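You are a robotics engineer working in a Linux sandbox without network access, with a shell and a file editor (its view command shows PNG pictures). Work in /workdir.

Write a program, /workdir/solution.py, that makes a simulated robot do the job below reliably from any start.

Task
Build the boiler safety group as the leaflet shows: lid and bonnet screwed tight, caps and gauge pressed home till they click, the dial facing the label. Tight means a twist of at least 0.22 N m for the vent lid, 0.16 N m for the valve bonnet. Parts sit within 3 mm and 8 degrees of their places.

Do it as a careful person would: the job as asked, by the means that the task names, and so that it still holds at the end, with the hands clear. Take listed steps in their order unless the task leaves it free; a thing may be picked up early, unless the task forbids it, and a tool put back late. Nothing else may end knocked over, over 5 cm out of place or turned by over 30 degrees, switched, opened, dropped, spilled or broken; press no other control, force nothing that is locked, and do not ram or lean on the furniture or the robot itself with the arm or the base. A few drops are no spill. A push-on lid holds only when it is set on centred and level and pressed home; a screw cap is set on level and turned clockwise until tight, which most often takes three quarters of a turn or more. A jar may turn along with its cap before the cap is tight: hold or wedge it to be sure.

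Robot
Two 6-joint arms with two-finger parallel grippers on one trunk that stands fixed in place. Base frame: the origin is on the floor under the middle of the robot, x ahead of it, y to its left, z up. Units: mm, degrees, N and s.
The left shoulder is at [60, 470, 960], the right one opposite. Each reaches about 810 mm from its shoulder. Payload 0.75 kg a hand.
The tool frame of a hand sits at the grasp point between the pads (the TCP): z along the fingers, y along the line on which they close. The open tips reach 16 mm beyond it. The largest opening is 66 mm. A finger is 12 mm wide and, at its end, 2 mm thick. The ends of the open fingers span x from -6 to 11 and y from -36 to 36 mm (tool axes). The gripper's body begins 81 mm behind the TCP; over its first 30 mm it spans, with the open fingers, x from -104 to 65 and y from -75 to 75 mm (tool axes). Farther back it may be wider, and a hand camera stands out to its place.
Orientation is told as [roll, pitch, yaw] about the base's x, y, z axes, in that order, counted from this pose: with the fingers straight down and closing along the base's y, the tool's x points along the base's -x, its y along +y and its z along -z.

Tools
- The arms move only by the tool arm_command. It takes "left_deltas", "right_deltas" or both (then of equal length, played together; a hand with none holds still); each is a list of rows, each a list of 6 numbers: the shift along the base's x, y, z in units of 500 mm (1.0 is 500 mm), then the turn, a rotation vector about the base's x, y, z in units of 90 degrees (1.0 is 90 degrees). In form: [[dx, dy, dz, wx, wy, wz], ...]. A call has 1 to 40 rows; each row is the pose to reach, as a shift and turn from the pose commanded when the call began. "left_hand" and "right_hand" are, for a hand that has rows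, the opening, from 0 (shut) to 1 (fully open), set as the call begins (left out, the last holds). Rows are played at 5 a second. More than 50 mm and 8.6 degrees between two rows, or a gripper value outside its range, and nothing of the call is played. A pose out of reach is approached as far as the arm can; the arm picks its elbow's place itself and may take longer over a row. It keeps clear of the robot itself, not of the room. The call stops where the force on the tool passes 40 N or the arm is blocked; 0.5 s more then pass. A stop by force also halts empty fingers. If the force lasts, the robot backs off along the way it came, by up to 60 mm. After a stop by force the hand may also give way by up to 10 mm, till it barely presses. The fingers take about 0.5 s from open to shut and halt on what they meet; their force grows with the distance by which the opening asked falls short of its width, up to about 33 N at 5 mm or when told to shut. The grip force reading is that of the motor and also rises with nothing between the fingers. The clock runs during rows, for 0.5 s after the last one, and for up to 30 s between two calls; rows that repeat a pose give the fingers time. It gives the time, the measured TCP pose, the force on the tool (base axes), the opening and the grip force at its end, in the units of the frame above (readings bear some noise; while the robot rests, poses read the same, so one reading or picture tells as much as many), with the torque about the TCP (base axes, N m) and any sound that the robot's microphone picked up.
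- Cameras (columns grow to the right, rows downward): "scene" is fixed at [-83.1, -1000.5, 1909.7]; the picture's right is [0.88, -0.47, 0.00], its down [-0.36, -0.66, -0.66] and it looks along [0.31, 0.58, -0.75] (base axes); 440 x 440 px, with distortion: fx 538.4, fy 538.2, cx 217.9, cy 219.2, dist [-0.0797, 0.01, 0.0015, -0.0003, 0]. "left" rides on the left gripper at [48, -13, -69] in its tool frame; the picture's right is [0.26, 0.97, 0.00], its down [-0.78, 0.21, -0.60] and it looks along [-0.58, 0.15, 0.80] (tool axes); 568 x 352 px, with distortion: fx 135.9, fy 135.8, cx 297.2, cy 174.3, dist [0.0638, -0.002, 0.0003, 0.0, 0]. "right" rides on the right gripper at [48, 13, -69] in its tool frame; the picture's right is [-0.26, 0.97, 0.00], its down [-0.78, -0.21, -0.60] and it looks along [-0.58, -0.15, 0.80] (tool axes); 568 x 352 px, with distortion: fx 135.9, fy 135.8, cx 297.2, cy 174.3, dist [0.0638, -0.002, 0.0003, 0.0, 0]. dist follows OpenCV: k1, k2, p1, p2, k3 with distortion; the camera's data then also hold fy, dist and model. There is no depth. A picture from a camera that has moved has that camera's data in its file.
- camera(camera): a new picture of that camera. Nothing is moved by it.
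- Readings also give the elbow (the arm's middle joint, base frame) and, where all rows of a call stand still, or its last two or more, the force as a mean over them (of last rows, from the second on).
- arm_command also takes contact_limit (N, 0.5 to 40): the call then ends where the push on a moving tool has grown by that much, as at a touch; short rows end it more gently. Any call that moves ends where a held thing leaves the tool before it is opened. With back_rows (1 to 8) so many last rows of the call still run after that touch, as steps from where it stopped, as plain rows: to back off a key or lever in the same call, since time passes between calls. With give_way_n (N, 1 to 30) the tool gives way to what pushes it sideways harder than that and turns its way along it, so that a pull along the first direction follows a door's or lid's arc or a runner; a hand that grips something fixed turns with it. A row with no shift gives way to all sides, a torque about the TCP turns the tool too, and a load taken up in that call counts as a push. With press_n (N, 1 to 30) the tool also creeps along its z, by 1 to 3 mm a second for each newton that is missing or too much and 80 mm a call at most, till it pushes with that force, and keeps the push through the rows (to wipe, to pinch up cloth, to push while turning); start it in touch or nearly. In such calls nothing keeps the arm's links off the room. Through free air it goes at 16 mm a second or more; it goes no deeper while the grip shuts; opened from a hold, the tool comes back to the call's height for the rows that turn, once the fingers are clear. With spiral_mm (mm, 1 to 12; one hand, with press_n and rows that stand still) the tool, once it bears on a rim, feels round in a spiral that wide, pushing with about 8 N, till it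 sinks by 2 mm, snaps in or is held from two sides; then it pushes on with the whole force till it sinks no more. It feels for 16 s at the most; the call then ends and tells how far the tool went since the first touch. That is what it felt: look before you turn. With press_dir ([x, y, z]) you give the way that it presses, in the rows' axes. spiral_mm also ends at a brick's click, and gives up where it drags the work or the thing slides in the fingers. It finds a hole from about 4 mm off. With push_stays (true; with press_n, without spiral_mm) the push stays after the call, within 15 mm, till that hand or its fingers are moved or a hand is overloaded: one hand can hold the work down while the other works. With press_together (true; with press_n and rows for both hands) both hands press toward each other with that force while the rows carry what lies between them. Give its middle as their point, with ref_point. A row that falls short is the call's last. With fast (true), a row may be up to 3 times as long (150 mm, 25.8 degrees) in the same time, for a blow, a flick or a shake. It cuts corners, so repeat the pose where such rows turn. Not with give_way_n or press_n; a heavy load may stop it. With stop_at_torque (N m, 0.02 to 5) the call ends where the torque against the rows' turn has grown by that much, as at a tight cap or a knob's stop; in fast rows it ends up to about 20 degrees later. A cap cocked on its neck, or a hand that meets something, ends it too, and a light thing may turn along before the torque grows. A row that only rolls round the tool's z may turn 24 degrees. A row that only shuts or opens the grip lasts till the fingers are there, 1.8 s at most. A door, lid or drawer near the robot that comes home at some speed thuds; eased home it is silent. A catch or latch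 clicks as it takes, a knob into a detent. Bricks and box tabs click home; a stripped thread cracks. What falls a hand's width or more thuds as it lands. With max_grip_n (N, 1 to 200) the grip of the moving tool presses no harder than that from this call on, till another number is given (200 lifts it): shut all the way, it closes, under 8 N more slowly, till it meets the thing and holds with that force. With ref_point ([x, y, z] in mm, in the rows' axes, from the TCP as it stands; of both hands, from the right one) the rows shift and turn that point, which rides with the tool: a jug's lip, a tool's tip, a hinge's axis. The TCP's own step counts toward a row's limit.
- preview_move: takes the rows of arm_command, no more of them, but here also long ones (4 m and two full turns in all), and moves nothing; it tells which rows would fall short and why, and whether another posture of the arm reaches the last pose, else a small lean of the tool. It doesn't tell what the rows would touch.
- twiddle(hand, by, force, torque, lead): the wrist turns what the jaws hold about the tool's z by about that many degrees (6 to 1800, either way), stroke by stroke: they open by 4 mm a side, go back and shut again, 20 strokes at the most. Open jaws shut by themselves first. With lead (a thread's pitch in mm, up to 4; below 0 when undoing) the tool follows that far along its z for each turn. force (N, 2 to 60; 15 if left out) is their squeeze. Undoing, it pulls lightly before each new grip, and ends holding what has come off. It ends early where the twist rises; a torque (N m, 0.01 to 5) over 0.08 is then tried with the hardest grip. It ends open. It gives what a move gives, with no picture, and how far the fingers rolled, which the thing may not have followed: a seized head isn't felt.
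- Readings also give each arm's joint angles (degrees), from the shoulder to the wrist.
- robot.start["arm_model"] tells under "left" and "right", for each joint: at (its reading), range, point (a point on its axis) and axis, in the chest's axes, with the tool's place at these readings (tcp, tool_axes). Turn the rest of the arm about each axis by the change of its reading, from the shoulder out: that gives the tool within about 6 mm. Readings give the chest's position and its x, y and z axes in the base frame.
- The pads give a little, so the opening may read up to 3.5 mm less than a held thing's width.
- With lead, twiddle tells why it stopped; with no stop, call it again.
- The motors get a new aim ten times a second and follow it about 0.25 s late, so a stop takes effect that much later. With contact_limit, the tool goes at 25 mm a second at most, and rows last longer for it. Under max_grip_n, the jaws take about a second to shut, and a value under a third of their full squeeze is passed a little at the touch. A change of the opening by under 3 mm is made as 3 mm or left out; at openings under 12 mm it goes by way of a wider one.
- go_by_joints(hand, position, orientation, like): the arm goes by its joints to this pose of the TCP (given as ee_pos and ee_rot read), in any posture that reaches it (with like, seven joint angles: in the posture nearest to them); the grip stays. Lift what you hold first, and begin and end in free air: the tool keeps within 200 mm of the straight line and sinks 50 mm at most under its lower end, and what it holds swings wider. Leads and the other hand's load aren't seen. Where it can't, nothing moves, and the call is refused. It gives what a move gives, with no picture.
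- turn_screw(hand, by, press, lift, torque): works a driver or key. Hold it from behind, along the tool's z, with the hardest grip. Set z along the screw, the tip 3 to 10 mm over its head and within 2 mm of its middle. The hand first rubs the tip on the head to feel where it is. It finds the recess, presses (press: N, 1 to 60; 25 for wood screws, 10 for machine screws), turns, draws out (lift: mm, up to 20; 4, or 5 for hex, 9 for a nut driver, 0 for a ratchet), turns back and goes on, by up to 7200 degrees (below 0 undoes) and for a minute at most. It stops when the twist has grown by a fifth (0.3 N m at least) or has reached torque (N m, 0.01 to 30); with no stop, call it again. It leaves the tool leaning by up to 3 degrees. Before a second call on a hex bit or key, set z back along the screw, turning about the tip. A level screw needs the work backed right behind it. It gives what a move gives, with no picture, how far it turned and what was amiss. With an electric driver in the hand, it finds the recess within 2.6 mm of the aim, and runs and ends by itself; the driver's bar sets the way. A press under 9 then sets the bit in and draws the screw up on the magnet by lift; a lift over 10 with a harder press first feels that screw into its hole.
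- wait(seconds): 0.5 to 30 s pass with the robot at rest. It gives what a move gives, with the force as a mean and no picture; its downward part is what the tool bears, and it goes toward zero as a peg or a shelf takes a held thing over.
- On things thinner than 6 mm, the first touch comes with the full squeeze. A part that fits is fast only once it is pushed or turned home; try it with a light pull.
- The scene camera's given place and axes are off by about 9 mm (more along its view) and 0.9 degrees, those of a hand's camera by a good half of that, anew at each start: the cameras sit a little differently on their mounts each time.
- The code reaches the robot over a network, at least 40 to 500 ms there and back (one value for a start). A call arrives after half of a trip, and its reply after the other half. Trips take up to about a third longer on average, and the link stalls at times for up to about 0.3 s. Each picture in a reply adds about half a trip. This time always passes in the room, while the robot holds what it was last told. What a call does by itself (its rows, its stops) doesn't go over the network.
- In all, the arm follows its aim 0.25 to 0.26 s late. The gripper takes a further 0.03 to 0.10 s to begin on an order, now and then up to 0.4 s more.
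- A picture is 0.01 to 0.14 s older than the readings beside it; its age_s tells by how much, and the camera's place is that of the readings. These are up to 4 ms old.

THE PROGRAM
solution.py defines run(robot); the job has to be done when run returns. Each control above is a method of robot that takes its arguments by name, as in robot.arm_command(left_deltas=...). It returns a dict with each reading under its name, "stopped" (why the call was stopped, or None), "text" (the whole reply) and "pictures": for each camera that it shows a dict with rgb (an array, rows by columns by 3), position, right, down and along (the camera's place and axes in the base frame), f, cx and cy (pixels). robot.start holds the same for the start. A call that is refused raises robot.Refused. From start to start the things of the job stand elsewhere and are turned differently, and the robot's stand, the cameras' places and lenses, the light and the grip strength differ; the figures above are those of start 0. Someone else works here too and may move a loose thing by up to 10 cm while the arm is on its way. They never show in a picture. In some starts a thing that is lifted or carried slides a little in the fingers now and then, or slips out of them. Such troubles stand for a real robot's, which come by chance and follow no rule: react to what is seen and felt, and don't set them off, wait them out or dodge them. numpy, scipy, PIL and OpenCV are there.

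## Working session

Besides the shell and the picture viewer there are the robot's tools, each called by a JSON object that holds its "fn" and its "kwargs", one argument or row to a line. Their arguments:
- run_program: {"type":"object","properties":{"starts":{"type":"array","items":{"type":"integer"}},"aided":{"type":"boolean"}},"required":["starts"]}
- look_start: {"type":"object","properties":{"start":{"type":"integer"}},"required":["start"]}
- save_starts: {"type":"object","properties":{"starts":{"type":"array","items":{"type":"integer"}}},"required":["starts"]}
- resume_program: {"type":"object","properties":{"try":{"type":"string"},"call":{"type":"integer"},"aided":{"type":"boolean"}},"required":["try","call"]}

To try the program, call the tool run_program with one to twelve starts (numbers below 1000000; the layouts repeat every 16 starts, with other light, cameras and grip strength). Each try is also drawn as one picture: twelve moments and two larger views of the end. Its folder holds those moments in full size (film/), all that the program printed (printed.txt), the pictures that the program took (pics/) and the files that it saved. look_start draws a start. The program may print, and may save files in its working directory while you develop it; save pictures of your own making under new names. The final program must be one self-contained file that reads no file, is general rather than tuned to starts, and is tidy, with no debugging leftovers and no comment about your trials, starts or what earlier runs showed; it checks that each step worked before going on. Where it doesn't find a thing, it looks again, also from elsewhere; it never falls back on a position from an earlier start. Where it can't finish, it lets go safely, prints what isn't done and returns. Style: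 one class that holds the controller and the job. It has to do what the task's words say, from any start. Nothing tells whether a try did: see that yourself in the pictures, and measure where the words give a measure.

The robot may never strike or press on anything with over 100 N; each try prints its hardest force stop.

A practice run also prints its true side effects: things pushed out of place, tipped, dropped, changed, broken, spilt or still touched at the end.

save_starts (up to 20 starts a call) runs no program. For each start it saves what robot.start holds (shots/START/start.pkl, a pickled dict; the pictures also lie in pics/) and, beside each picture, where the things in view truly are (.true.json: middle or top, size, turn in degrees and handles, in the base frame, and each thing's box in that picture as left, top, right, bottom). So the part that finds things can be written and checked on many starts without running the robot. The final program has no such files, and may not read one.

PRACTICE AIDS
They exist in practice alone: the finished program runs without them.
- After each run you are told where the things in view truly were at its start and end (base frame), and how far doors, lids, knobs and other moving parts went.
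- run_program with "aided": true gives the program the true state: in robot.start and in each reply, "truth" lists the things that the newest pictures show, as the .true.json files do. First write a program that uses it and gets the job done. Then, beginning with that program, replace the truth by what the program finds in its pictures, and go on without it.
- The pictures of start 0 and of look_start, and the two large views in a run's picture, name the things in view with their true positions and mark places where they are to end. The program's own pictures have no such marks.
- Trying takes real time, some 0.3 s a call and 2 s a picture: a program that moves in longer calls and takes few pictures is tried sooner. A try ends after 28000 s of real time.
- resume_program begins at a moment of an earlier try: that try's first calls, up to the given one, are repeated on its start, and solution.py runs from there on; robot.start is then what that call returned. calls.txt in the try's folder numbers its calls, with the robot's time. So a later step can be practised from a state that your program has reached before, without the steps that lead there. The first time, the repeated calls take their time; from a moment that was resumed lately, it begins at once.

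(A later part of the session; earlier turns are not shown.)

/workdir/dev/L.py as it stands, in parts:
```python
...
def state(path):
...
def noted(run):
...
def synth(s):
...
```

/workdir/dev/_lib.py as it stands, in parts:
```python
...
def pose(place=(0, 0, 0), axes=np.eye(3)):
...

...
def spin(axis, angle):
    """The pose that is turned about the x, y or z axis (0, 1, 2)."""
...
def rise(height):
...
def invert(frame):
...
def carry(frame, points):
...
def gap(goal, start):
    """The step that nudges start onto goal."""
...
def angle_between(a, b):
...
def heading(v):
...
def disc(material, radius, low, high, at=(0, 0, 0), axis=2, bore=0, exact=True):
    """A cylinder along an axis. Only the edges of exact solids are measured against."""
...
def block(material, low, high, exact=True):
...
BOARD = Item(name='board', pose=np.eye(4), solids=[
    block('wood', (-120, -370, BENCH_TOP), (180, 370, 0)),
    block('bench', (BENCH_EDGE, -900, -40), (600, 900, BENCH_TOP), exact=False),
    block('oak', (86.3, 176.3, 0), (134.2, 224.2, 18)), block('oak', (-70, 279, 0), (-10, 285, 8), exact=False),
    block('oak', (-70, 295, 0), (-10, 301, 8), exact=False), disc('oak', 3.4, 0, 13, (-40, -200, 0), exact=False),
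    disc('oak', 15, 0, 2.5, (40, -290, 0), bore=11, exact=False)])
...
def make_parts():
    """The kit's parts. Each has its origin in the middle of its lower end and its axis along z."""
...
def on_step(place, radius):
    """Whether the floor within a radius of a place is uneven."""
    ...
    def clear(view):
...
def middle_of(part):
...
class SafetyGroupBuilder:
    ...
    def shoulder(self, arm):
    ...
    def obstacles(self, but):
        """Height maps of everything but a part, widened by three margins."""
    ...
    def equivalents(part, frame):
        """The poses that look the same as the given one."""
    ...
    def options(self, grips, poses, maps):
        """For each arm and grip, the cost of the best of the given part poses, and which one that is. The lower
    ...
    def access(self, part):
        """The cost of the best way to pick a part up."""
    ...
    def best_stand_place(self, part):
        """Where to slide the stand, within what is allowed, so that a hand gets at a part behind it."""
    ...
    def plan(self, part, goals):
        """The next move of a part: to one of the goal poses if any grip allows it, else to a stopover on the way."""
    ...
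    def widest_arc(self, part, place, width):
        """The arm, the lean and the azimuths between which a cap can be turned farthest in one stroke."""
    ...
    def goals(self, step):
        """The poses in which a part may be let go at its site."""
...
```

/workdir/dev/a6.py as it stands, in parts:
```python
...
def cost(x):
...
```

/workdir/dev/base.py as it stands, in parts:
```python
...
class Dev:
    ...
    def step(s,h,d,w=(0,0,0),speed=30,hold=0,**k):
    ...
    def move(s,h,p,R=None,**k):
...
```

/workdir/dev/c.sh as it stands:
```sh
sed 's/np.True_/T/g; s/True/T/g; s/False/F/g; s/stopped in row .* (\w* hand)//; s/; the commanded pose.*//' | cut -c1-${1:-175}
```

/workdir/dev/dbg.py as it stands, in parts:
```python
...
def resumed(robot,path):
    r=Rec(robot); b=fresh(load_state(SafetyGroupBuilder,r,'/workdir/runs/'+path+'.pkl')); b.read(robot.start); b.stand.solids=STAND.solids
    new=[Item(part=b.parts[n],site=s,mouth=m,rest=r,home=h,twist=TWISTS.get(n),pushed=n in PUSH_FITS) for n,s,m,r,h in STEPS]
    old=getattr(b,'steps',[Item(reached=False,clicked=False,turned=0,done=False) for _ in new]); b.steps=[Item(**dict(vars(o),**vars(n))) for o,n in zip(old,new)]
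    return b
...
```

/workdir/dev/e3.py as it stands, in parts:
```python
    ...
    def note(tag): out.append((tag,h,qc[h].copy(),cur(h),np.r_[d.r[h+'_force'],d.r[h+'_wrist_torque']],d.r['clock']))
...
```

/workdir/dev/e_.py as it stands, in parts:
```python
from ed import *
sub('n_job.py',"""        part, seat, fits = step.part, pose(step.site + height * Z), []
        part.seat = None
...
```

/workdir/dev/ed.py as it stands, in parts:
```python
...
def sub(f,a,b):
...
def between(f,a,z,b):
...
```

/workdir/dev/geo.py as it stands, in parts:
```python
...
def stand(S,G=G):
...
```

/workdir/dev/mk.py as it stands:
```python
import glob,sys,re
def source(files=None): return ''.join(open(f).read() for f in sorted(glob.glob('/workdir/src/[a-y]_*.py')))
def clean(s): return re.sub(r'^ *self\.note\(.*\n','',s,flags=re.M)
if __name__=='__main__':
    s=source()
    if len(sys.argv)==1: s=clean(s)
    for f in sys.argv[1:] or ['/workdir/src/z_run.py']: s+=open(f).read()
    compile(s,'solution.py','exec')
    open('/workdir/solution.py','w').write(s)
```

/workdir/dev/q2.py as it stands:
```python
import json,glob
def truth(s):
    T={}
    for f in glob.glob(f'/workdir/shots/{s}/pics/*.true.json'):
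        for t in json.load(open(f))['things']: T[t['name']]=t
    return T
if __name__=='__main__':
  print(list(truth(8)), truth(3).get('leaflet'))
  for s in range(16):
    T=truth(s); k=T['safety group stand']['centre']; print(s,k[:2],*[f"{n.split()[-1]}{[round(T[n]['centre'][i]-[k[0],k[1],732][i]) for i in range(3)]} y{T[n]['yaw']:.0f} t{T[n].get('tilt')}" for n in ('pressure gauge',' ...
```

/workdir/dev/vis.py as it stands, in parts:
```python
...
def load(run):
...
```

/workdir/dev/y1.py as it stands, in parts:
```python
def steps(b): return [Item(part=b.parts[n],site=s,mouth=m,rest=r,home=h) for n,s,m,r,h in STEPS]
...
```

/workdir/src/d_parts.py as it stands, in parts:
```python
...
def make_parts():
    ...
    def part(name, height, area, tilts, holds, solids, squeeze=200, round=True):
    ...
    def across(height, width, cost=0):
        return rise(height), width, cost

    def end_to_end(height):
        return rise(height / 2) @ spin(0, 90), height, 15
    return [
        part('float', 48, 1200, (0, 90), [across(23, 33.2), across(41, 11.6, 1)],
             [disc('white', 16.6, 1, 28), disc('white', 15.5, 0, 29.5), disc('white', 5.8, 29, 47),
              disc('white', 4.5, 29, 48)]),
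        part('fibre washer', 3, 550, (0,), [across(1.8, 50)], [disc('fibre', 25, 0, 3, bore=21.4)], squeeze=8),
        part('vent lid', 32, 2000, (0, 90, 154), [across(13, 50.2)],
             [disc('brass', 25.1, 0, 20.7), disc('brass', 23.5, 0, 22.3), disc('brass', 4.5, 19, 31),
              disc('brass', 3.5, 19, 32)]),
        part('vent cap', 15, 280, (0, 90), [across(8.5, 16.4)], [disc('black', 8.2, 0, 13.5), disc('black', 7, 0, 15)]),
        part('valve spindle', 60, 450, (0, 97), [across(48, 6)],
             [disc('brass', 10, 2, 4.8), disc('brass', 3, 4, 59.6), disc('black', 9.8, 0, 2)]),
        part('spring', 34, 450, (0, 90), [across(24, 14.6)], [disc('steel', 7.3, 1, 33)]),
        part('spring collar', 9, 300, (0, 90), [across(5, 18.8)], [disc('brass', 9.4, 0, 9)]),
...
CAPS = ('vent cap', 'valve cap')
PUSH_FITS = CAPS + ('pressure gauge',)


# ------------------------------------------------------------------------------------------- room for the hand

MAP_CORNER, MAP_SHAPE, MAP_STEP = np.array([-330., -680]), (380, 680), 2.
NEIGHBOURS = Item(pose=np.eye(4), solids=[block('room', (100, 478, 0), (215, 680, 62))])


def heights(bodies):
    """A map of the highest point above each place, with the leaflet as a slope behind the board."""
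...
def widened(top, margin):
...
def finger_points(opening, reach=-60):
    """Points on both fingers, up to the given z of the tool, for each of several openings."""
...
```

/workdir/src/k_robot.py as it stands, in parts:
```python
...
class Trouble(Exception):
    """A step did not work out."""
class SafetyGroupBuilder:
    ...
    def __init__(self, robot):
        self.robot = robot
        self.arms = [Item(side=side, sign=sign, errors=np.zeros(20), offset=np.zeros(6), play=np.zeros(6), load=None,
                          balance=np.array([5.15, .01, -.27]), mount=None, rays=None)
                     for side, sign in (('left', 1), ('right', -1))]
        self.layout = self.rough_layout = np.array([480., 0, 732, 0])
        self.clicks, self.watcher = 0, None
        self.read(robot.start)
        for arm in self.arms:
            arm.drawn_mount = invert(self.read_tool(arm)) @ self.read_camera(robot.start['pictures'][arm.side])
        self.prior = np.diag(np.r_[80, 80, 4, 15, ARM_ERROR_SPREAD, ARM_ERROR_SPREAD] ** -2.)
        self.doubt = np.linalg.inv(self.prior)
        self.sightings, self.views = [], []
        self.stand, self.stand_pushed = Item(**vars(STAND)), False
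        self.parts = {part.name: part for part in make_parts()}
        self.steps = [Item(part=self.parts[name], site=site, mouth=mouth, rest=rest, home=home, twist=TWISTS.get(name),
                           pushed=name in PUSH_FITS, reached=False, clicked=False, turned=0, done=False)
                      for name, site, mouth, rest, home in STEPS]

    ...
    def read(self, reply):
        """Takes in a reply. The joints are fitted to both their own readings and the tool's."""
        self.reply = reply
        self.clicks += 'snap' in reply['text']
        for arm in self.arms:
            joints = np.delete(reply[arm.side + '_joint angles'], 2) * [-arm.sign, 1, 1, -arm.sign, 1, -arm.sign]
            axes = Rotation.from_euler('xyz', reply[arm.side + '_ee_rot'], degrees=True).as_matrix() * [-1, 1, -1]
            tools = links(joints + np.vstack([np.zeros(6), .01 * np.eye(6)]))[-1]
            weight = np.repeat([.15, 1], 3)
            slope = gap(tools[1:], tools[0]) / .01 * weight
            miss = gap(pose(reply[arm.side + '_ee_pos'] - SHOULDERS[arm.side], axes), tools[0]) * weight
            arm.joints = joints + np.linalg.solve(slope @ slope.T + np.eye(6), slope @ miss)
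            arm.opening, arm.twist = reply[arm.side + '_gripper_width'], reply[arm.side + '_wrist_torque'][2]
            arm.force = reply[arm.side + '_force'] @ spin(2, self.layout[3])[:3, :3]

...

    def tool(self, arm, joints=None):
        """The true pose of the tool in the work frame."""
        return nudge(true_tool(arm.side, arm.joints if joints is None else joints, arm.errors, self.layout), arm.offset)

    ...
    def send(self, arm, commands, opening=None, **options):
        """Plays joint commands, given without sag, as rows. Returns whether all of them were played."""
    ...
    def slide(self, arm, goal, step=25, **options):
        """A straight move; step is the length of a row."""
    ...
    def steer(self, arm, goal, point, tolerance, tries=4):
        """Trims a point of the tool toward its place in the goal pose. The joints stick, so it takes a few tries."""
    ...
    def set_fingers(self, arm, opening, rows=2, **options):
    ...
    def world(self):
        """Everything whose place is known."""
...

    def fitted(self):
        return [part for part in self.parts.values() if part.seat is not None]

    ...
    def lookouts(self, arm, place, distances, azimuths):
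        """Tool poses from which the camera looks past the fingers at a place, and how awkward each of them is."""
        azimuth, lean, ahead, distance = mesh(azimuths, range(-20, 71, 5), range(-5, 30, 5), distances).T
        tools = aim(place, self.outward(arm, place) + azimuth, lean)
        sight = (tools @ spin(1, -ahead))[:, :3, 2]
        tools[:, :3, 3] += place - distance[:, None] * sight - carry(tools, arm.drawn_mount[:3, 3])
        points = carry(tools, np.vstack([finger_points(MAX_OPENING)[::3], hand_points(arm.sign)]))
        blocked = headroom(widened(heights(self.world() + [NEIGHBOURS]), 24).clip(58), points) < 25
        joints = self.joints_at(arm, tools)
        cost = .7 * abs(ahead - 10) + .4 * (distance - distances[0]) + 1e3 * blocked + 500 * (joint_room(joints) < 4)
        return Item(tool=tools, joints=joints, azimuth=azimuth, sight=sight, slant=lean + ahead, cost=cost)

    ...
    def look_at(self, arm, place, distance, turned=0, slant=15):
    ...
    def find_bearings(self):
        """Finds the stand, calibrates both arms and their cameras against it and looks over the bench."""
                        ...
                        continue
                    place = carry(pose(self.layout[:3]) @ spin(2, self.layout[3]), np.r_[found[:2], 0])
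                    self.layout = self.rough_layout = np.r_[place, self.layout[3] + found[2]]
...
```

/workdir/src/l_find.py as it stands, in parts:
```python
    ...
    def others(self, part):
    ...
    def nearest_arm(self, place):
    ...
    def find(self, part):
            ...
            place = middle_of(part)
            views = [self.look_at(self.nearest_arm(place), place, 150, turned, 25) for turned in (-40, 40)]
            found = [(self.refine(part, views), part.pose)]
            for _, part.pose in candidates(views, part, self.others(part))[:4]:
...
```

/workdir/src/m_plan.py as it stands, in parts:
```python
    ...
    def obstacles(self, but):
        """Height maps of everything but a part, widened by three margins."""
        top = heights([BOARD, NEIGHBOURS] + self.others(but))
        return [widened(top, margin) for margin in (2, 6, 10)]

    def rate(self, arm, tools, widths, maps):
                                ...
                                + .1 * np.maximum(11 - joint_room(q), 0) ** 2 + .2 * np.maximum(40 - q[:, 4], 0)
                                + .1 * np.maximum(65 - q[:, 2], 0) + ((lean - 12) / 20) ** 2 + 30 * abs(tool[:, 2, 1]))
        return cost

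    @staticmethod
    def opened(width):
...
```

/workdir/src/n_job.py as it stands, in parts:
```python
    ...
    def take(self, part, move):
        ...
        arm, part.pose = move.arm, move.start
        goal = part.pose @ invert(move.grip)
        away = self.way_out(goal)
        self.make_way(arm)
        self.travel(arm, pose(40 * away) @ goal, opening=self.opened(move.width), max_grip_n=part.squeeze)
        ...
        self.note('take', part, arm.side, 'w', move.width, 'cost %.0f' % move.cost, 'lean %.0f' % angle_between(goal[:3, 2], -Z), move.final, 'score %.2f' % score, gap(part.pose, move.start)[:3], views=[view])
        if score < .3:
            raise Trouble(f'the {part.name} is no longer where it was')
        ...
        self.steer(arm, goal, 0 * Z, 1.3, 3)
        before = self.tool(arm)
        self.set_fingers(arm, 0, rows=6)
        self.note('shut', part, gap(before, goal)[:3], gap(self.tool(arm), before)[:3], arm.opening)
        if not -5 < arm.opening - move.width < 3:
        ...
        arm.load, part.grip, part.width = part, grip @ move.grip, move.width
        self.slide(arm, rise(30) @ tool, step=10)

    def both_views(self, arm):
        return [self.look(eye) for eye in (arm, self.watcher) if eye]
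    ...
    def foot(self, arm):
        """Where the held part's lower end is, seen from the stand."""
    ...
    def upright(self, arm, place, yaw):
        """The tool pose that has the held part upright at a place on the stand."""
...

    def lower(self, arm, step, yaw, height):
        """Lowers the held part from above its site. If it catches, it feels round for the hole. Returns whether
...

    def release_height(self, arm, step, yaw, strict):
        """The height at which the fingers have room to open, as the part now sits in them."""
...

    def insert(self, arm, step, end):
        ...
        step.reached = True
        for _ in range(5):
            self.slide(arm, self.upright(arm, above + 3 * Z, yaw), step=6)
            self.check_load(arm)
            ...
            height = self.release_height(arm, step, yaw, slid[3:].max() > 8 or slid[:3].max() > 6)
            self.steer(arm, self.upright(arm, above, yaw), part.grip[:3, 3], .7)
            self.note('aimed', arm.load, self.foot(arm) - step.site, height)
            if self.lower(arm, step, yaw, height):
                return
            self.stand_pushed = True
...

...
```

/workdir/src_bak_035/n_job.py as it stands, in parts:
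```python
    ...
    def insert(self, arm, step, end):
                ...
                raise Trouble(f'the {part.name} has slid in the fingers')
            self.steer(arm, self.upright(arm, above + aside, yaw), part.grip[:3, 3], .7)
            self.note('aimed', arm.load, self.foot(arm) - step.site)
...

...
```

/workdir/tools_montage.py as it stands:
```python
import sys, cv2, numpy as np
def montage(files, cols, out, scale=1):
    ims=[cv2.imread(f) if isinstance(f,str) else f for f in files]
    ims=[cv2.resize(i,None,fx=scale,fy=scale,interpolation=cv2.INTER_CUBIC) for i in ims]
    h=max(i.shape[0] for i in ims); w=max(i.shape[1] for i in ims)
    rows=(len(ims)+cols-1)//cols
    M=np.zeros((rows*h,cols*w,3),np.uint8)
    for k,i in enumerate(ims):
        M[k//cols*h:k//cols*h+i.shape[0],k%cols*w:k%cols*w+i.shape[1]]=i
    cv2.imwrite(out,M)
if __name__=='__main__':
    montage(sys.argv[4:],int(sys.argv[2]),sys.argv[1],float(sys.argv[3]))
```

```bash
cd /workdir/dev; cp -r ../src ../src_bak_039; cat > e1.py <<'EOF'
from ed import *
# pliant parts are not spiralled
between('n_job.py',"    def lower(self","    def release_height(self",'''    def lower(self, arm, step, place, yaw, height, feel):
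        """Lowers the held part from above a place. If it catches, it may feel round for the hole. Returns whether
        its foot came down to about that height."""
        enough = min(height + 3, step.mouth - 3)
        low = min(height - 2 * (height == step.rest), step.mouth - 7)
        for level in np.linspace(step.mouth - 7, low, int(np.ceil((step.mouth - 7 - low) / 11)) + 1):
            self.slide(arm, self.upright(arm, place + level * Z, yaw), step=3, free=False)
            self.note('lower', arm.load, level, self.foot(arm) - step.site, arm.force.round())
            if self.foot(arm)[2] > max(level + 4.5, enough):
                break
        if feel and self.foot(arm)[2] > enough:
            self.send(arm, np.tile(arm.joints + arm.play, (3, 1)), press_n=5, press_dir=[0, 0, -1], spiral_mm=5)
            self.note('spiral', arm.load, self.foot(arm) - step.site, arm.force.round())
            if self.foot(arm)[2] < height - 1 and height > step.rest:
                self.slide(arm, rise(height - self.foot(arm)[2]) @ self.tool(arm), step=3)
        return self.foot(arm)[2] < enough

''')
sub('n_job.py',"        for _ in range(5):\n            self.slide(arm, self.upright(arm, above + 3 * Z","        for count, aside in enumerate(PECKS):\n            self.slide(arm, self.upright(arm, above + 3 * Z")
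sub('n_job.py',"self.steer(arm, self.upright(arm, above, yaw), part.grip[:3, 3], .7)","self.steer(arm, self.upright(arm, above + aside, yaw), part.grip[:3, 3], .7)")
sub('n_job.py',"            if self.lower(arm, step, yaw, height):\n","            if self.lower(arm, step, step.site + aside, yaw, height, feel=count > 0 and part.name not in PLIANT):\n")
sub('d_parts.py',"PUSH_FITS = CAPS + ('pressure gauge',)\n","""PUSH_FITS = CAPS + ('pressure gauge',)
# Parts that would cock in the fingers if they were rubbed over a rim, and where a part is aimed on each try.
PLIANT = ('fibre washer', 'valve spindle', 'spring', 'spring collar')
PECKS = np.array([[0, 0, 0], [0, 0, 0], [0, 0, 0], [1, 0, 0], [-1, 0, 0], [0, 1, 0], [0, -1, 0],
                  [1.2, 1.2, 0], [-1.2, -1.2, 0], [1.2, -1.2, 0], [-1.2, 1.2, 0]])
""")
# flat washer
sub('d_parts.py',"[across(1.8, 50)], [disc('fibre'","[across(1.8, 50), across(3.3, 50, 10)],\n             [disc('fibre'")
# platform
sub('d_parts.py',"np.array([-330., -680]), (380, 680), 2.","np.array([-430., -680]), (430, 680), 2.")
sub('d_parts.py',"(215, 680, 62))])\n","(215, 680, 62))])\nPLATFORM = block('room', (-200, -900, 0), (190, 900, 845))\n")
sub('k_robot.py',"widened(heights(self.world() + [NEIGHBOURS]), 24).clip(58), points) < 25","np.maximum(widened(heights(self.world() + [NEIGHBOURS]), 24).clip(58) + 25,\n                                      heights([self.platform()]) + 10), points) < 0")
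sub('k_robot.py',"    def fitted(self):",'''    def platform(self):
        """The robot's own base, of which the arms keep clear."""
        return Item(pose=invert(self.work_frame()), solids=[PLATFORM])

    def fitted(self):''')
sub('k_robot.py',"    def tool(self, arm, joints=None):",'''    def work_frame(self):
        return pose(self.layout[:3]) @ spin(2, self.layout[3])

    def tool(self, arm, joints=None):''')
sub('k_robot.py',"carry(pose(self.layout[:3]) @ spin(2, self.layout[3]), np.r_","carry(self.work_frame(), np.r_")
sub('k_robot.py',"@ spin(2, self.layout[3])[:3, :3]","@ self.work_frame()[:3, :3]")
sub('m_plan.py',"heights([BOARD, NEIGHBOURS] + self.others(but))","heights([BOARD, NEIGHBOURS, self.platform()] + self.others(but))")
# failed grips
sub('k_robot.py',"self.sightings, self.views = [], []","self.sightings, self.views, self.failed_grips = [], [], []")
sub('m_plan.py',"""30 * abs(tool[:, 2, 1]))
        return cost""","""30 * abs(tool[:, 2, 1]))
        for failed in self.failed_grips:
            cost[fit] += 12 * np.all(abs(tools[fit] - failed) < [.25, .25, .25, 15], axis=(1, 2))
        return cost""")
sub('n_job.py',"if score < .3:","if score < .17:")
sub('n_job.py',"""        goal = part.pose @ invert(move.grip)
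        if not self.slide(arm, pose(6""","""        goal = part.pose @ invert(move.grip)
        self.failed_grips.append(goal)
        if not self.slide(arm, pose(6""")
sub('n_job.py',"""        before = self.tool(arm)
        self.set_fingers(arm, 0, rows=6)
        self.note('shut'""","""        if np.linalg.norm(gap(goal, self.tool(arm))[:3]) > 7:
            raise Trouble(f'the hand does not get down to the {part.name}')
        if carry(part.pose, part.hull)[:, 2].max() < carry(goal, finger_points(move.width))[:, 2].min() + 3:
            self.slide(arm, rise(-3) @ goal, step=3, free=False)
        before = self.tool(arm)
        self.set_fingers(arm, 0, rows=6)
        self.note('shut'""")
sub('n_job.py',"""        self.slide(arm, rise(30) @ tool, step=10)

    def both_views""","""        self.failed_grips.pop()
        self.slide(arm, rise(30) @ tool, step=10)

    def both_views""")
# third view on steps
sub('l_find.py',"""            views = [self.look_at(self.nearest_arm(place), place, 150, turned, 25) for turned in (-40, 40)]
            found = [(self.refine""","""            sides = ((-40, 25), (40, 25), (0, 55 if place[0] > -60 else -5))[:2 + on_step(place, part.size)]
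            views = [self.look_at(self.nearest_arm(place), place, 150, *side) for side in sides]
            found = [(self.refine""")
EOF
python e1.py; sed -i 's/b.read(robot.start); b.stand.solids=STAND.solids/vars(b).setdefault("failed_grips",[]); b.read(robot.start); b.stand.solids=STAND.solids/' dbg.py; cat t.py; cat y7.py y8.py y9.py | head -60; python - <<'EOF'
import pickle
d=pickle.load(open('/workdir/dev/plat.pkl','rb'))
print(type(d),len(d))
EOF
```

```text
from L import *
for s in map(int,sys.argv[1:]):
    b=synth(s)
    out=f'{s} stand {b.layout[:2].round()} '
    for st in b.steps:
        p=st.part; n=p.name
        if p.pose is None: out+=f'{n[-6:]}:? '
        else:
            t0=time.time()
            try: m=b.plan(p,b.goals(st)); out+=f'{n[-6:]}:{m.cost:.0f}{"" if m.final else "*w%.0f/%.0fs"%(m.width,time.time()-t0)} '
            except Trouble:
                maps=b.obstacles(p); c,f=b.options(p.grips,b.equivalents(p,p.pose),maps)
                out+=f'\n   {n[-6:]}:FAIL pick {np.isfinite(c).sum(1)} mid {middle_of(p).round()} r %.0f axis %.0f/%.0f\n'%(min(np.linalg.norm((middle_of(p)-b.shoulder(a))[:2]) for a in b.arms),heading(p.pose[:3,2]),angle_between(p.pose[:3,2],Z))
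        p.seat=pose(st.site+st.home*Z)
        if st.twist:
            try: a,l,az=b.widest_arc(p,st.site+(st.home+p.waist[0]+2)*Z,p.waist[1]); out+=f'({a.side[0]} {l} {5*len(az)}) '
            except Trouble: out+='(NOARC) '
    print(out,flush=True)

def run(robot):
    def show(r):
        t=[t for t in r.get('truth',[]) if t['name'] in('pressure gauge','safety group stand')]
        print(r['clock'],r['right_ee_pos'],r['right_ee_rot'],r['right_force'],[l for l in r['text'].split('\n') if not l.startswith(('left','right','chest','clock'))],[(x['centre'],x['yaw'],x['tilt']) for x in t])
    show(robot.start)
    show(robot.arm_command(right_deltas=[[0]*6]*3,press_n=6,press_dir=[0,0,-1],spiral_mm=6))
    show(robot.wait(seconds=1))

def run(robot):
    b=resumed(robot,'035_start160/s3')
    for k in (3,8):
        st=b.steps[k]; p=st.part
        try:
            for tilt in (90,180):
                for _ in range(3):
                    b.find(p)
                    pl=list(b.free_patches(p))[0 if middle_of(p)[1]>0 else 1]
                    goals=np.concatenate([b.equivalents(p,f) for f in b.resting(p,pl,spin(2,np.arange(0,360 if tilt==90 else 1,30.))@spin(1,tilt))])
                    m=b.plan(p,goals); b.take(p,m); b.set_down(m.arm,m.end)
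                    if m.final: break
                P=middle_of(p); arm=b.nearest_arm(P)
                for turned in ((-80,-40,0,40,80) if tilt==90 else (0,)):
                    v=b.look_at(arm,P,150,turned,50); b.refine(p,[v]); b.note('end',p,turned,hollowness(v,p),angle_between(v.camera[:3,3]-P,p.pose[:3,2]),views=[v])
            if k==3: print(b.attempt(lambda:b.fit(st),3))
            else: b.find(p)
        except Exception: _tb.print_exc(limit=-3); b.attempt(b.free_hands,2)

def run(robot):
    import re
    r=Rec(robot); b=SafetyGroupBuilder(r)
    for arm in b.arms: b.park(arm)
    arm=b.arms[0]; out=[]
    for x,y,az,lean in [(x,y,az,lean) for y,az in ((120,0),(120,-50),(330,-20),(560,20),(0,-30)) for x in (240,280,320,360,400) for lean in (0,20,40,60)]:
        now=b.read_tool(arm); top=aim((x,y,930),az,lean)
        goals=np.concatenate([nudge(now,np.linspace(0,1,6)[1:,None]*gap(top,now)),rise(-np.arange(7,232,7.))@top])
        t=r.preview_move(left_deltas=(gap(goals,now)/([500]*3+[90]*3)).tolist())['text']
        out.append((x,y,az,lean,goals,t))
        if len(out) in (3,12): print(x,y,az,lean,t[:700])
    _pk.dump(out,open('prev.pkl','wb'))
<class 'tuple'> 2
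```

```bash
cd /workdir/dev; time python t.py 3 13 15 2>&1 | cut -c1-330; python mk.py rec.py dbg.py y6.py
```

```text
3 stand [423.  70.] float:5 washer:11 nt lid:2 (l 0 145) nt cap:7 pindle:0 spring:7 collar:8 bonnet:18 (r 15 145) ve cap:3  gauge:65*w50/7s 
Traceback (most recent call last):
  File "/workdir/dev/t.py", line 10, in <module>
    try: m=b.plan(p,b.goals(st)); out+=f'{n[-6:]}:{m.cost:.0f}{"" if m.final else "*w%.0f/%.0fs"%(m.width,time.time()-t0)} '
           ~~~~~~^^^^^^^^^^^^^^^
  File "/workdir/dev/_lib.py", line 1399, in plan
    if (start + rated[0][0]).min() > 45:
       ~~~~~~~~~~~~~~~~~~~~~~~~~^^
ValueError: zero-size array to reduction operation minimum which has no identity
real	0m31.728s
user	0m33.100s
sys	0m1.658s
```

```bash
cd /workdir/dev; cat > t.py <<'EOF'
from L import *
for s in map(int,sys.argv[1:]):
    b=synth(s)
    out=f'{s} stand {b.layout[:2].round()} '
    for st in b.steps:
        p=st.part; n=p.name
        if p.pose is None: out+=f'{n[-6:]}:? '
        else:
            t0=time.time()
            try:
                if not np.isfinite(b.access(p)):
                    pl=b.best_stand_place(p); b.stand.pose=pose(pl); out+=f'SHIFT{pl.round()} '
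                m=b.plan(p,b.goals(st)); out+=f'{n[-6:]}:{m.cost:.0f}{"" if m.final else "*w%.0f/%.0fs"%(m.width,time.time()-t0)} '
            except Trouble as t:
                maps=b.obstacles(p); c,f=b.options(p.grips,b.equivalents(p,p.pose),maps)
                out+=f'\n   {n[-6:]}:FAIL {t} pick {np.isfinite(c).sum(1)} mid {middle_of(p).round()} r %.0f axis %.0f/%.0f\n'%(min(np.linalg.norm((middle_of(p)-b.shoulder(a))[:2]) for a in b.arms),heading(p.pose[:3,2]),angle_between(p.pose[:3,2],Z))
        p.seat=pose(st.site+st.home*Z)
        if st.twist:
            try: a,l,az=b.widest_arc(p,st.site+(st.home+p.waist[0]+2)*Z,p.waist[1]); out+=f'({a.side[0]} {l} {5*len(az)}) '
            except Trouble: out+='(NOARC) '
    print(out,flush=True)
EOF
time python t.py 13 15 0 1 2 4 5 6 7 8 9 10 11 12 14 2>&1 | cut -c1-330
```

```text
13 stand [523.  70.] float:17 washer:11 nt lid:24 (l 10 145) nt cap:8 pindle:3 spring:10 collar:10 bonnet:60*w52/13s (r 40 115) ve cap:6 SHIFT[-36.   0.   0.]  gauge:100*w50/5s 
15 stand [523. -30.] float:6 washer:13 nt lid:4 (l 35 130) nt cap:10 pindle:0 spring:7 collar:8 bonnet:27 (r 15 145) ve cap:3  gauge:117*w50/3s 
0 stand [473. -30.] float:5 washer:12 nt lid:2 (l 15 145) nt cap:9 pindle:0 spring:7 collar:7 bonnet:14 (r 5 145) ve cap:2  gauge:89*w50/3s 
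1 stand [523. -30.] float:6 washer:13 nt lid:5 (l 35 130) nt cap:10 pindle:0 spring:7 collar:8 bonnet:40 (r 15 145) ve cap:3  gauge:95*w50/4s 
2 stand [473. 120.] float:5 washer:11 nt lid:2 (l 0 145) nt cap:7 pindle:3 spring:10 collar:11 bonnet:15 (l 15 145) ve cap:6  gauge:44*w50/12s 
4 stand [473.  20.] float:5 washer:11 nt lid:2 (l 10 145) nt cap:8 pindle:0 spring:10 collar:7 bonnet:18 (r 15 145) ve cap:3  gauge:105*w50/4s 
5 stand [473.  20.] float:5 washer:11 nt lid:3 (l 10 145) nt cap:8 pindle:0 spring:7 collar:8 bonnet:17 (r 15 145) ve cap:3  gauge:88*w50/5s 
6 stand [523. -80.] float:7 washer:14 nt lid:5 (r 40 115) nt cap:12 pindle:0 spring:7 collar:7 bonnet:47 (r 10 145) ve cap:2  gauge:67*w50/4s 
7 stand [523. -30.] float:6 washer:13 nt lid:27 (l 35 130) nt cap:10 pindle:0 spring:11 collar:8 bonnet:38 (r 15 145) ve cap:3  gauge:159*w10/3s 
8 stand [473. 120.] float:15 washer:11 nt lid:2 (l 0 145) nt cap:8 pindle:0 spring:10 collar:11 bonnet:64*w35/8s (l 15 145) ve cap:6  gauge:1 
9 stand [423.  70.] float:5 washer:11 nt lid:2 (l 0 145) nt cap:7 pindle:0 spring:7 collar:8 bonnet:12 (r 15 145) ve cap:3  gauge:78*w50/6s 
10 stand [523. 120.] float:5 washer:11 nt lid:4 (l 5 145) nt cap:8 pindle:1 spring:12 collar:11 bonnet:51 (l 35 130) ve cap:8  gauge:78*w50/4s 
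11 stand [573.  20.] float:6 washer:13 nt lid:4 (l 30 115) nt cap:10 pindle:3 spring:10 collar:11 bonnet:56*w35/9s (r 45 115) ve cap:7  gauge:75*w50/5s 
12 stand [573.  20.] float:6 washer:13 nt lid:4 (l 30 115) nt cap:10 pindle:3 spring:10 collar:15 bonnet:114*w37/5s (r 45 115) ve cap:6  gauge:119*w50/4s 
14 stand [473.  70.] float:18 washer:11 nt lid:2 (l 0 145) nt cap:7 pindle:1 spring:8 collar:9 bonnet:71*w35/8s (r 30 130) ve cap:7  gauge:78*w50/4s 
real	4m53.868s
user	5m13.659s
sys	0m14.317s
```

{"fn": "run_program", "kwargs": {
  "starts": [179,189,191,185,188,182],
  "aided": true
}}

```text
start 179: the program ran to its end; ended at 1145 s after 566 calls; force stops 0; side effects: none; picture: runs/041_start179/film.png
truly, at the start (base frame, mm): float middle [498.0, 466.0, 744.0], turned -93.0 degrees; fibre washer middle [383.0, 360.0, 741.0], turned -90.0 degrees; valve spindle middle [344.0, -176.0, 762.0], turned -107.0 degrees; spring middle [348.0, -13.0, 749.0], turned -90.0 degrees; spring collar middle [313.0, -115.0, 736.0], turned 55.0 degrees; vent lid middle [578.0, 158.0, 748.0], turned 161.0 degrees; vent cap middle [494.0, 268.0, 739.0], turned 46.0 degrees; valve bonnet middle [558.0, 54.0, 750.0], turned 93.0 degrees; valve cap middle [444.0, -173.0, 741.0], turned -72.0 degrees; pressure gauge middle [565.0, 411.0, 744.0], turned 113.0 degrees; safety group stand middle [423.0, 70.0, 782.0], turned -90.0 degrees; safety group kit board middle [453.0, 70.0, 735.0], turned -90.0 degrees
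truly, at the end (base frame, mm): fibre washer middle [424.0, 145.0, 821.0], turned 86.0 degrees; vent lid middle [423.0, 145.0, 839.0], turned 150.0 degrees; vent cap middle [423.0, 145.0, 853.0], turned 6.0 degrees; valve bonnet middle [425.0, -5.0, 836.0], turned 157.0 degrees; valve cap middle [425.0, -5.0, 862.0], turned 89.0 degrees; pressure gauge middle [424.0, 70.0, 828.0], turned -88.0 degrees; blue thermometer middle [548.0, 574.0, 743.0], turned -90.0 degrees; air vent middle [610.0, 574.0, 762.0], turned -90.0 degrees; red thermometer middle [548.0, 646.0, 743.0], turned -90.0 degrees; square parts block middle [579.0, 610.0, 733.0], turned -90.0 degrees
Trouble: the left arm was stopped on its way.
Trouble: the fibre washer slipped out of the fingers.
The safety group is built.
0:40@64 1:83@167 2:130@256 3:209@457 4:246@511 5:272@558 6:304@610 7:335@664 8:437@894 9:473@952 10:560@1132 cpu 147

start 189: the program ran to its end; ended at 2068 s after 1146 calls; force stops 0; side effects: none; picture: runs/041_start189/film.png
truly, at the start (base frame, mm): float middle [361.0, 120.0, 736.0], turned -89.0 degrees; fibre washer middle [483.0, 360.0, 741.0], turned -90.0 degrees; valve spindle middle [428.0, -220.0, 762.0], turned 153.0 degrees; spring middle [442.0, -289.0, 749.0], turned -1.0 degrees; spring collar middle [410.0, 9.0, 736.0], turned -140.0 degrees; vent lid middle [670.0, 114.0, 748.0], turned -29.0 degrees; vent cap middle [498.0, 225.0, 739.0], turned 101.0 degrees; valve bonnet middle [671.0, -198.0, 750.0], turned 110.0 degrees; valve cap middle [419.0, -121.0, 741.0], turned -64.0 degrees; pressure gauge middle [610.0, 16.0, 747.0], turned 93.0 degrees; safety group stand middle [523.0, 70.0, 782.0], turned -90.0 degrees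; safety group kit board middle [553.0, 70.0, 735.0], turned -90.0 degrees
truly, at the end (base frame, mm): fibre washer middle [504.0, 155.0, 821.0], turned 14.0 degrees; vent lid middle [504.0, 155.0, 839.0], turned -39.0 degrees; vent cap middle [504.0, 155.0, 853.0], turned -131.0 degrees; valve bonnet middle [500.0, 5.0, 836.0], turned 117.0 degrees; valve cap middle [500.0, 5.0, 862.0], turned -116.0 degrees; pressure gauge middle [609.0, 18.0, 744.0], turned 93.0 degrees; blue thermometer middle [648.0, 574.0, 743.0], turned -90.0 degrees
Trouble: the pressure gauge can not be turned the right way.
Trouble: the pressure gauge can not be turned the right way.
Trouble: the pressure gauge can not be turned the right way.
Trouble: the pressure gauge can not be turned the right way.
Trouble: the pressure gauge can not be turned the right way.
Trouble: the pressure gauge can not be turned the right way.
Trouble: the pressure gauge can not be turned the right way.
Not fitted: pressure gauge.
0:40@62 1:81@151 2:125@219 3:227@442 4:267@500 5:301@556 6:333@610 7:368@663 8:494@942 9:523@986 cpu 339

start 191: the program ran to its end; ended at 1483 s after 726 calls; force stops 0; side effects: none; picture: runs/041_start191/film.png
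truly, at the start (base frame, mm): float middle [416.0, 173.0, 756.0], turned 89.0 degrees; fibre washer middle [483.0, 260.0, 741.0], turned -90.0 degrees; valve spindle middle [346.0, -97.0, 722.0], turned -37.0 degrees; spring middle [569.0, -381.0, 749.0], turned -31.0 degrees; spring collar middle [522.0, -208.0, 736.0], turned -59.0 degrees; vent lid middle [653.0, 231.0, 748.0], turned -147.0 degrees; vent cap middle [535.0, 245.0, 739.0], turned 140.0 degrees; valve bonnet middle [654.0, -190.0, 750.0], turned 152.0 degrees; valve cap middle [531.0, -279.0, 741.0], turned -14.0 degrees; pressure gauge middle [669.0, 132.0, 744.0], turned -28.0 degrees; safety group stand middle [523.0, -30.0, 782.0], turned -90.0 degrees; blue valve cap middle [633.0, 680.0, 735.0], turned -90.0 degrees; safety group kit board middle [553.0, -30.0, 735.0], turned -90.0 degrees; blue valve cap middle [698.0, 680.0, 735.0], turned -90.0 degrees; red thermometer middle [648.0, 546.0, 743.0], turned -90.0 degrees; air vent middle [710.0, 546.0, 762.0], turned -90.0 degrees
truly, at the end (base frame, mm): fibre washer middle [523.0, 45.0, 821.0], turned 27.0 degrees; vent lid middle [523.0, 45.0, 839.0], turned 166.0 degrees; vent cap middle [523.0, 45.0, 853.0], turned 77.0 degrees; valve bonnet middle [524.0, -105.0, 836.0], turned 116.0 degrees; valve cap middle [524.0, -105.0, 862.0], turned -125.0 degrees; pressure gauge middle [524.0, -30.0, 828.0], turned -88.0 degrees; blue thermometer middle [648.0, 474.0, 743.0], turned -90.0 degrees; red thermometer middle [648.0, 546.0, 743.0], turned -90.0 degrees
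Trouble: the vent lid does not sit right.
Trouble: the vent cap is no longer where it was.
Trouble: the valve spindle has slid in the fingers.
The safety group is built.
0:40@72 1:71@156 2:109@222 3:271@572 4:323@662 5:428@853 6:462@914 7:492@968 8:582@1197 9:623@1277 10:720@1468 cpu 148

start 185: the program ran to its end; ended at 1132 s after 552 calls; force stops 0; side effects: none; picture: runs/041_start185/film.png
truly, at the start (base frame, mm): float middle [483.0, 223.0, 756.0], turned 17.0 degrees; fibre washer middle [383.0, 360.0, 741.0], turned -90.0 degrees; valve spindle middle [420.0, -116.0, 762.0], turned 45.0 degrees; spring middle [343.0, -254.0, 749.0], turned 1.0 degrees; spring collar middle [360.0, -161.0, 736.0], turned -87.0 degrees; vent lid middle [548.0, 431.0, 748.0], turned 59.0 degrees; vent cap middle [333.0, 181.0, 739.0], turned -108.0 degrees; valve bonnet middle [535.0, -125.0, 750.0], turned -172.0 degrees; valve cap middle [430.0, -266.0, 741.0], turned 38.0 degrees; pressure gauge middle [623.0, 309.0, 738.0], turned -2.0 degrees; safety group stand middle [423.0, 70.0, 782.0], turned -90.0 degrees; safety group kit board middle [453.0, 70.0, 735.0], turned -90.0 degrees
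truly, at the end (base frame, mm): vent lid middle [423.0, 145.0, 839.0], turned -151.0 degrees; vent cap middle [423.0, 145.0, 853.0], turned 62.0 degrees; valve bonnet middle [424.0, -5.0, 836.0], turned -17.0 degrees; valve cap middle [424.0, -5.0, 862.0], turned -84.0 degrees; pressure gauge middle [424.0, 70.0, 828.0], turned -88.0 degrees; air vent middle [610.0, 574.0, 762.0], turned -90.0 degrees; red thermometer middle [548.0, 646.0, 743.0], turned -90.0 degrees; square parts block middle [579.0, 610.0, 733.0], turned -90.0 degrees; air vent middle [610.0, 646.0, 762.0], turned -90.0 degrees
The safety group is built.
0:40@65 1:68@140 2:98@194 3:180@409 4:215@464 5:245@516 6:278@573 7:304@620 8:407@863 9:447@932 10:546@1119 cpu 130

start 188: the program ran to its end; ended at 1457 s after 676 calls; force stops 0; side effects: none; picture: runs/041_start188/film.png
truly, at the start (base frame, mm): float middle [423.0, 174.0, 744.0], turned -105.0 degrees; fibre washer middle [533.0, 310.0, 741.0], turned -90.0 degrees; valve spindle middle [465.0, -45.0, 762.0], turned 125.0 degrees; spring middle [596.0, -360.0, 737.0], turned -121.0 degrees; spring collar middle [439.0, 38.0, 725.0], turned 90.0 degrees; vent lid middle [672.0, 288.0, 748.0], turned 96.0 degrees; vent cap middle [462.0, 262.0, 739.0], turned 104.0 degrees; valve bonnet middle [734.0, -231.0, 750.0], turned 48.0 degrees; valve cap middle [537.0, -302.0, 741.0], turned 136.0 degrees; pressure gauge middle [687.0, 156.0, 744.0], turned 26.0 degrees; safety group stand middle [573.0, 20.0, 782.0], turned -90.0 degrees; safety group kit board middle [603.0, 20.0, 735.0], turned -90.0 degrees
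truly, at the end (base frame, mm): vent lid middle [574.0, 94.0, 839.0], turned 87.0 degrees; vent cap middle [574.0, 94.0, 853.0], turned -167.0 degrees; valve bonnet middle [573.0, -56.0, 836.0], turned -115.0 degrees; valve cap middle [573.0, -56.0, 862.0], turned 95.0 degrees; pressure gauge middle [574.0, 19.0, 828.0], turned -88.0 degrees
The safety group is built.
0:40@76 1:71@167 2:105@231 3:206@482 4:238@541 5:312@660 6:348@728 7:379@788 8:538@1184 9:580@1256 10:670@1442 cpu 148

start 182: the program ran to its end; ended at 298 s after 164 calls; force stops 0; side effects: none; picture: runs/041_start182/film.png
truly, at the start (base frame, mm): float middle [376.0, 27.0, 744.0], turned -47.0 degrees; fibre washer middle [483.0, 210.0, 741.0], turned -90.0 degrees; valve spindle middle [516.0, -351.0, 762.0], turned 10.0 degrees; spring middle [423.0, -246.0, 749.0], turned 51.0 degrees; spring collar middle [406.0, -150.0, 736.0], turned -78.0 degrees; vent lid middle [635.0, 269.0, 748.0], turned 62.0 degrees; vent cap middle [443.0, 117.0, 739.0], turned -164.0 degrees; valve bonnet middle [687.0, -105.0, 750.0], turned -9.0 degrees; valve cap middle [460.0, -350.0, 741.0], turned 89.0 degrees; pressure gauge middle [678.0, 190.0, 744.0], turned -154.0 degrees; safety group stand middle [523.0, -80.0, 782.0], turned -90.0 degrees; safety group kit board middle [553.0, -80.0, 735.0], turned -90.0 degrees
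truly, at the end (base frame, mm): float middle [523.0, -6.0, 816.0], turned -107.0 degrees; fibre washer middle [512.0, 126.0, 733.0], turned 148.0 degrees; valve spindle middle [516.0, -351.0, 762.0], turned 10.0 degrees; spring middle [423.0, -246.0, 749.0], turned 51.0 degrees; spring collar middle [406.0, -150.0, 736.0], turned -78.0 degrees; vent lid middle [635.0, 269.0, 748.0], turned 62.0 degrees; vent cap middle [443.0, 117.0, 739.0], turned -164.0 degrees; valve bonnet middle [688.0, -102.0, 750.0], turned 60.0 degrees; valve cap middle [460.0, -350.0, 741.0], turned 89.0 degrees; pressure gauge middle [678.0, 190.0, 744.0], turned -154.0 degrees; blue thermometer middle [648.0, 424.0, 743.0], turned -90.0 degrees; red thermometer middle [648.0, 496.0, 743.0], turned -90.0 degrees; blue valve cap middle [633.0, 565.0, 735.0], turned -90.0 degrees; square parts block middle [679.0, 460.0, 733.0], turned -90.0 degrees
Trouble: the fibre washer has slid in the fingers.
Trouble: neither hand can take the fibre washer where it has to go.
Trouble: neither hand can take the fibre washer where it has to go.
Trouble: neither hand can take the fibre washer where it has to go.
Trouble: neither hand can take the fibre washer where it has to go.
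Trouble: neither hand can take the fibre washer where it has to go.
Trouble: neither hand can take the fibre washer where it has to go.
Not fitted: fibre washer, vent lid, vent cap, valve spindle, spring, spring collar, valve bonnet, valve cap, pressure gauge.
0:40@61 1:72@140 cpu 65
```

```bash
cd /workdir/runs; echo == 182; sed -n '/find washer/,$p' 041_start182/notes.txt | sh ../dev/c.sh 170 | head -48; echo == 189; sed -n '/gauge/,$p' 041_start189/notes.txt | sh ../dev/c.sh 170 | head -14
```

```text
== 182
79 153 find washer (0.72 0.72 0.69)  |T [-40.0 290.0 9.0] err [0.0 0.1 0.2] foot 8.0 tilt 0/1
81 160 take washer left w 50 cost 15 lean 30 T score 0.76 [-0.1 1.0 0.1]  |T [-40.0 290.0 9.0] err [-0.1 1.1 0.3] foot 8.0 tilt 0/0
86 168 shut washer [-0.4 1.0 -0.4] [0.8 -1.2 -0.4] 49.5  |T [-39.0 290.0 10.0] err [-1.1 1.1 -0.7] foot 8.0 tilt 1/0
91 177 load washer ([-0.3 0.1 0.1 -1.1] 0.79 168) ([-0.3 0.1 0.2 -1.1] 0.79 169)  |T [1.0 75.0 127.0] err [0.5 0.2 -0.1] foot 125.0 tilt 1/1
94 179 load washer ([0.2 -0.1 -0.1 0.5] 0.75 175) ([0.2 -0.1 -0.1 0.5] 0.75 175)  |T [-2.0 75.0 110.0] err [-0.3 0.2 0.7] foot 108.0 tilt 1/1
98 184 aimed washer [1.1 1.0 106.9] 92  |T [1.0 75.0 109.0] err [0.2 1.0 -0.6] foot 106.0 tilt 1/1
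99 186 lower washer 93.5 [1.4 -2.5 99.8] [0.0 1.0 2.0]  |T [1.0 72.0 101.0] err [0.4 0.5 0.3] foot 96.0 tilt 6/0
102 187 load washer ([0.1 0.0 -0.3 8.2] 0.68 173) ([0.1 0.0 -0.3 8.5] 0.69 172)  |T [-2.0 74.0 109.0] err [-0.4 0.4 0.5] foot 102.0 tilt 9/9
106 192 aimed washer [-0.3 0.6 103.8] 92  |T [0.0 75.0 105.0] err [-0.2 0.6 0.3] foot 99.0 tilt 9/8
107 194 lower washer 93.5 [0.7 0.6 96.5] [6.0 -6.0 -3.0]  |T [0.0 75.0 98.0] err [0.6 0.7 0.0] foot 95.0 tilt 3/0
108 195 lower washer 92 [1.0 0.4 96.5] [-3.0 4.0 2.0]  |T [0.0 75.0 98.0] err [0.9 0.5 -0.0] foot 93.0 tilt 5/0
111 197 load washer ([1.7 0.1 0.7 4.2] 0.09 173) ([0.3 0.3 -0.6 21.4] 0.6 121)  |T [0.0 74.0 111.0] err [-0.2 1.5 0.6] foot 97.0 tilt 21/22
111 197 TROUBLE  the fibre washer has slid in the fingers 
117 208 load washer ([0.1 -0.2 0.6 0.1] 0.97 75) ([-0.7 -0.1 2.2 -0.0] 0.97 77)  |T [-9.0 208.0 34.0] err [-0.3 1.1 1.2] foot 21.0 tilt 21/21
125 221 find washer (0.75 0.8)  |T [-11.0 206.0 1.0] err [-0.5 0.6 -0.2] foot 0.0 tilt 0/1
125 221 TROUBLE  neither hand can take the fibre washer where it has to go 
132 234 find washer (0.7 0.7)  |T [-11.0 206.0 1.0] err [-0.7 0.7 0.1] foot 0.0 tilt 0/0
132 234 TROUBLE  neither hand can take the fibre washer where it has to go 
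139 248 find washer (0.7 0.7)  |T [-11.0 206.0 1.0] err [-0.6 0.7 0.0] foot 0.0 tilt 0/0
139 248 TROUBLE  neither hand can take the fibre washer where it has to go 
146 261 find washer (0.7)  |T [-11.0 206.0 1.0] err [-0.7 0.7 0.0] foot 0.0 tilt 0/0
146 261 TROUBLE  neither hand can take the fibre washer where it has to go 
153 275 find washer (0.71)  |T [-11.0 206.0 1.0] err [-0.8 0.7 0.0] foot 0.0 tilt 0/0
153 275 TROUBLE  neither hand can take the fibre washer where it has to go 
160 289 find washer (0.7 0.7)  |T [-11.0 206.0 1.0] err [-0.6 0.8 -0.0] foot 0.0 tilt 0/0
160 289 TROUBLE  neither hand can take the fibre washer where it has to go 
== 189
530 998 find gauge (0.64 0.64 0.64 0.63 0.51)  |T [87.0 -54.0 15.0] err [2.2 -0.1 -3.4] foot 0.0 tilt 95/92
538 1019 shifted  [-36.0 0.0 0.0] [-18.5 8.2 0.0] 23.8 [7.0 -5.0 -10.0] 5.482 
547 1030 find gauge (0.7 0.7 0.55 0.26)  |T [89.0 -54.0 12.0] err [-0.5 2.1 -0.3] foot 0.0 tilt 90/90
553 1047 shifted  [-36.0 0.0 0.0] [-19.0 9.3 0.0] 23.2 [6.0 -5.0 -9.0] 4.909 
562 1059 find gauge (0.7 0.71 0.55 0.18)  |T [89.0 -54.0 12.0] err [-0.5 2.2 -0.2] foot 0.0 tilt 90/90
569 1076 shifted  [-36.0 0.0 0.0] [-18.5 9.4 0.0] 23 [12.0 -11.0 0.0] 4.896 
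578 1087 find gauge (0.7 0.7 0.55 0.17)  |T [89.0 -54.0 12.0] err [-0.8 2.3 -0.1] foot 0.0 tilt 90/90
586 1105 shifted  [-36.0 0.0 0.0] [-19.6 10.0 0.0] 23.2 [8.0 -6.0 -7.0] 4.92 
595 1117 find gauge (0.74 0.73 0.54 0.2)  |T [89.0 -54.0 12.0] err [0.2 2.0 -1.3] foot 0.0 tilt 90/90
603 1135 shifted  [-36.0 0.0 0.0] [-18.8 10.1 0.0] 23 [6.0 -7.0 -1.0] 4.771 
606 1138 TROUBLE  the pressure gauge can not be turned the right way 
615 1152 find gauge (0.7 0.7 0.54 0.17)  |T [88.0 -54.0 12.0] err [0.4 2.3 -0.1] foot 0.0 tilt 90/90
622 1168 shifted  [-36.0 0.0 0.0] [-19.4 10.4 0.0] 23 [11.0 -11.0 -2.0] 4.887 
631 1180 find gauge (0.71 0.71 0.55 0.17)  |T [88.0 -53.0 12.0] err [0.5 1.5 -0.2] foot 0.0 tilt 90/90
```

```bash
cd /workdir/dev; cat > t2.py <<'EOF'
from L import *
def fresh(b):
    new={p.name:p for p in make_parts()}
    for n,p in b.parts.items(): p.grips=new[n].grips
    return b
b=fresh(state('041_start189/s9')); N=[d for d in noted('041_start189') if d.tag=='find' and d.name=='pressure gauge']
p=b.parts['pressure gauge']; p.pose=N[1].poses[p.name]
for x in (-19,-25,-30,-36,-42,-48):
    b.stand.pose=pose((x,0,0)); print(x,b.access(p))
b=fresh(state('041_start182/s1')); N=[d for d in noted('041_start182') if d.tag=='find' and d.name=='fibre washer']
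p=b.parts['fibre washer']; p.pose=N[-1].poses[p.name]; print(p.pose.round(2))
maps=b.obstacles(p); c,_=b.options(p.grips,b.equivalents(p,p.pose),maps); g,_=b.options(p.grips,b.goals(b.steps[1]),maps)
def show(c):
    for k in np.flatnonzero(np.isfinite(c[0])):
        t=invert(p.grips.pose[k]); print('  lean %.0f'%np.degrees(np.arctan2(-t[2,0],-t[2,2])),'tcp z %.1f'%t[2,3],'c %.0f'%c[0,k],p.grips.cost[k],'goal %.0f'%g[0,k])
show(c)
EOF
python t2.py | head -60
```

```text
-19 inf
-25 44.44171296966286
-30 32.843587310007024
-36 29.833694089026338
-42 24.77954404186839
-48 24.759531769246262
[[  1.    -0.     0.   -11.64]
 [  0.     1.    -0.01 206.81]
 [ -0.     0.01   1.    -0.5 ]
 [  0.     0.     0.     1.  ]]
  lean -10 tcp z 17.5 c 4 16.0 goal inf
  lean -5 tcp z 17.6 c 4 16.0 goal inf
  lean 0 tcp z 17.3 c 5 15.0 goal inf
  lean 0 tcp z 17.6 c 4 16.0 goal inf
  lean 0 tcp z 17.6 c 5 16.0 goal inf
  lean 5 tcp z 18.0 c 4 16.0 goal inf
  lean 10 tcp z 18.3 c 3 16.0 goal inf
```

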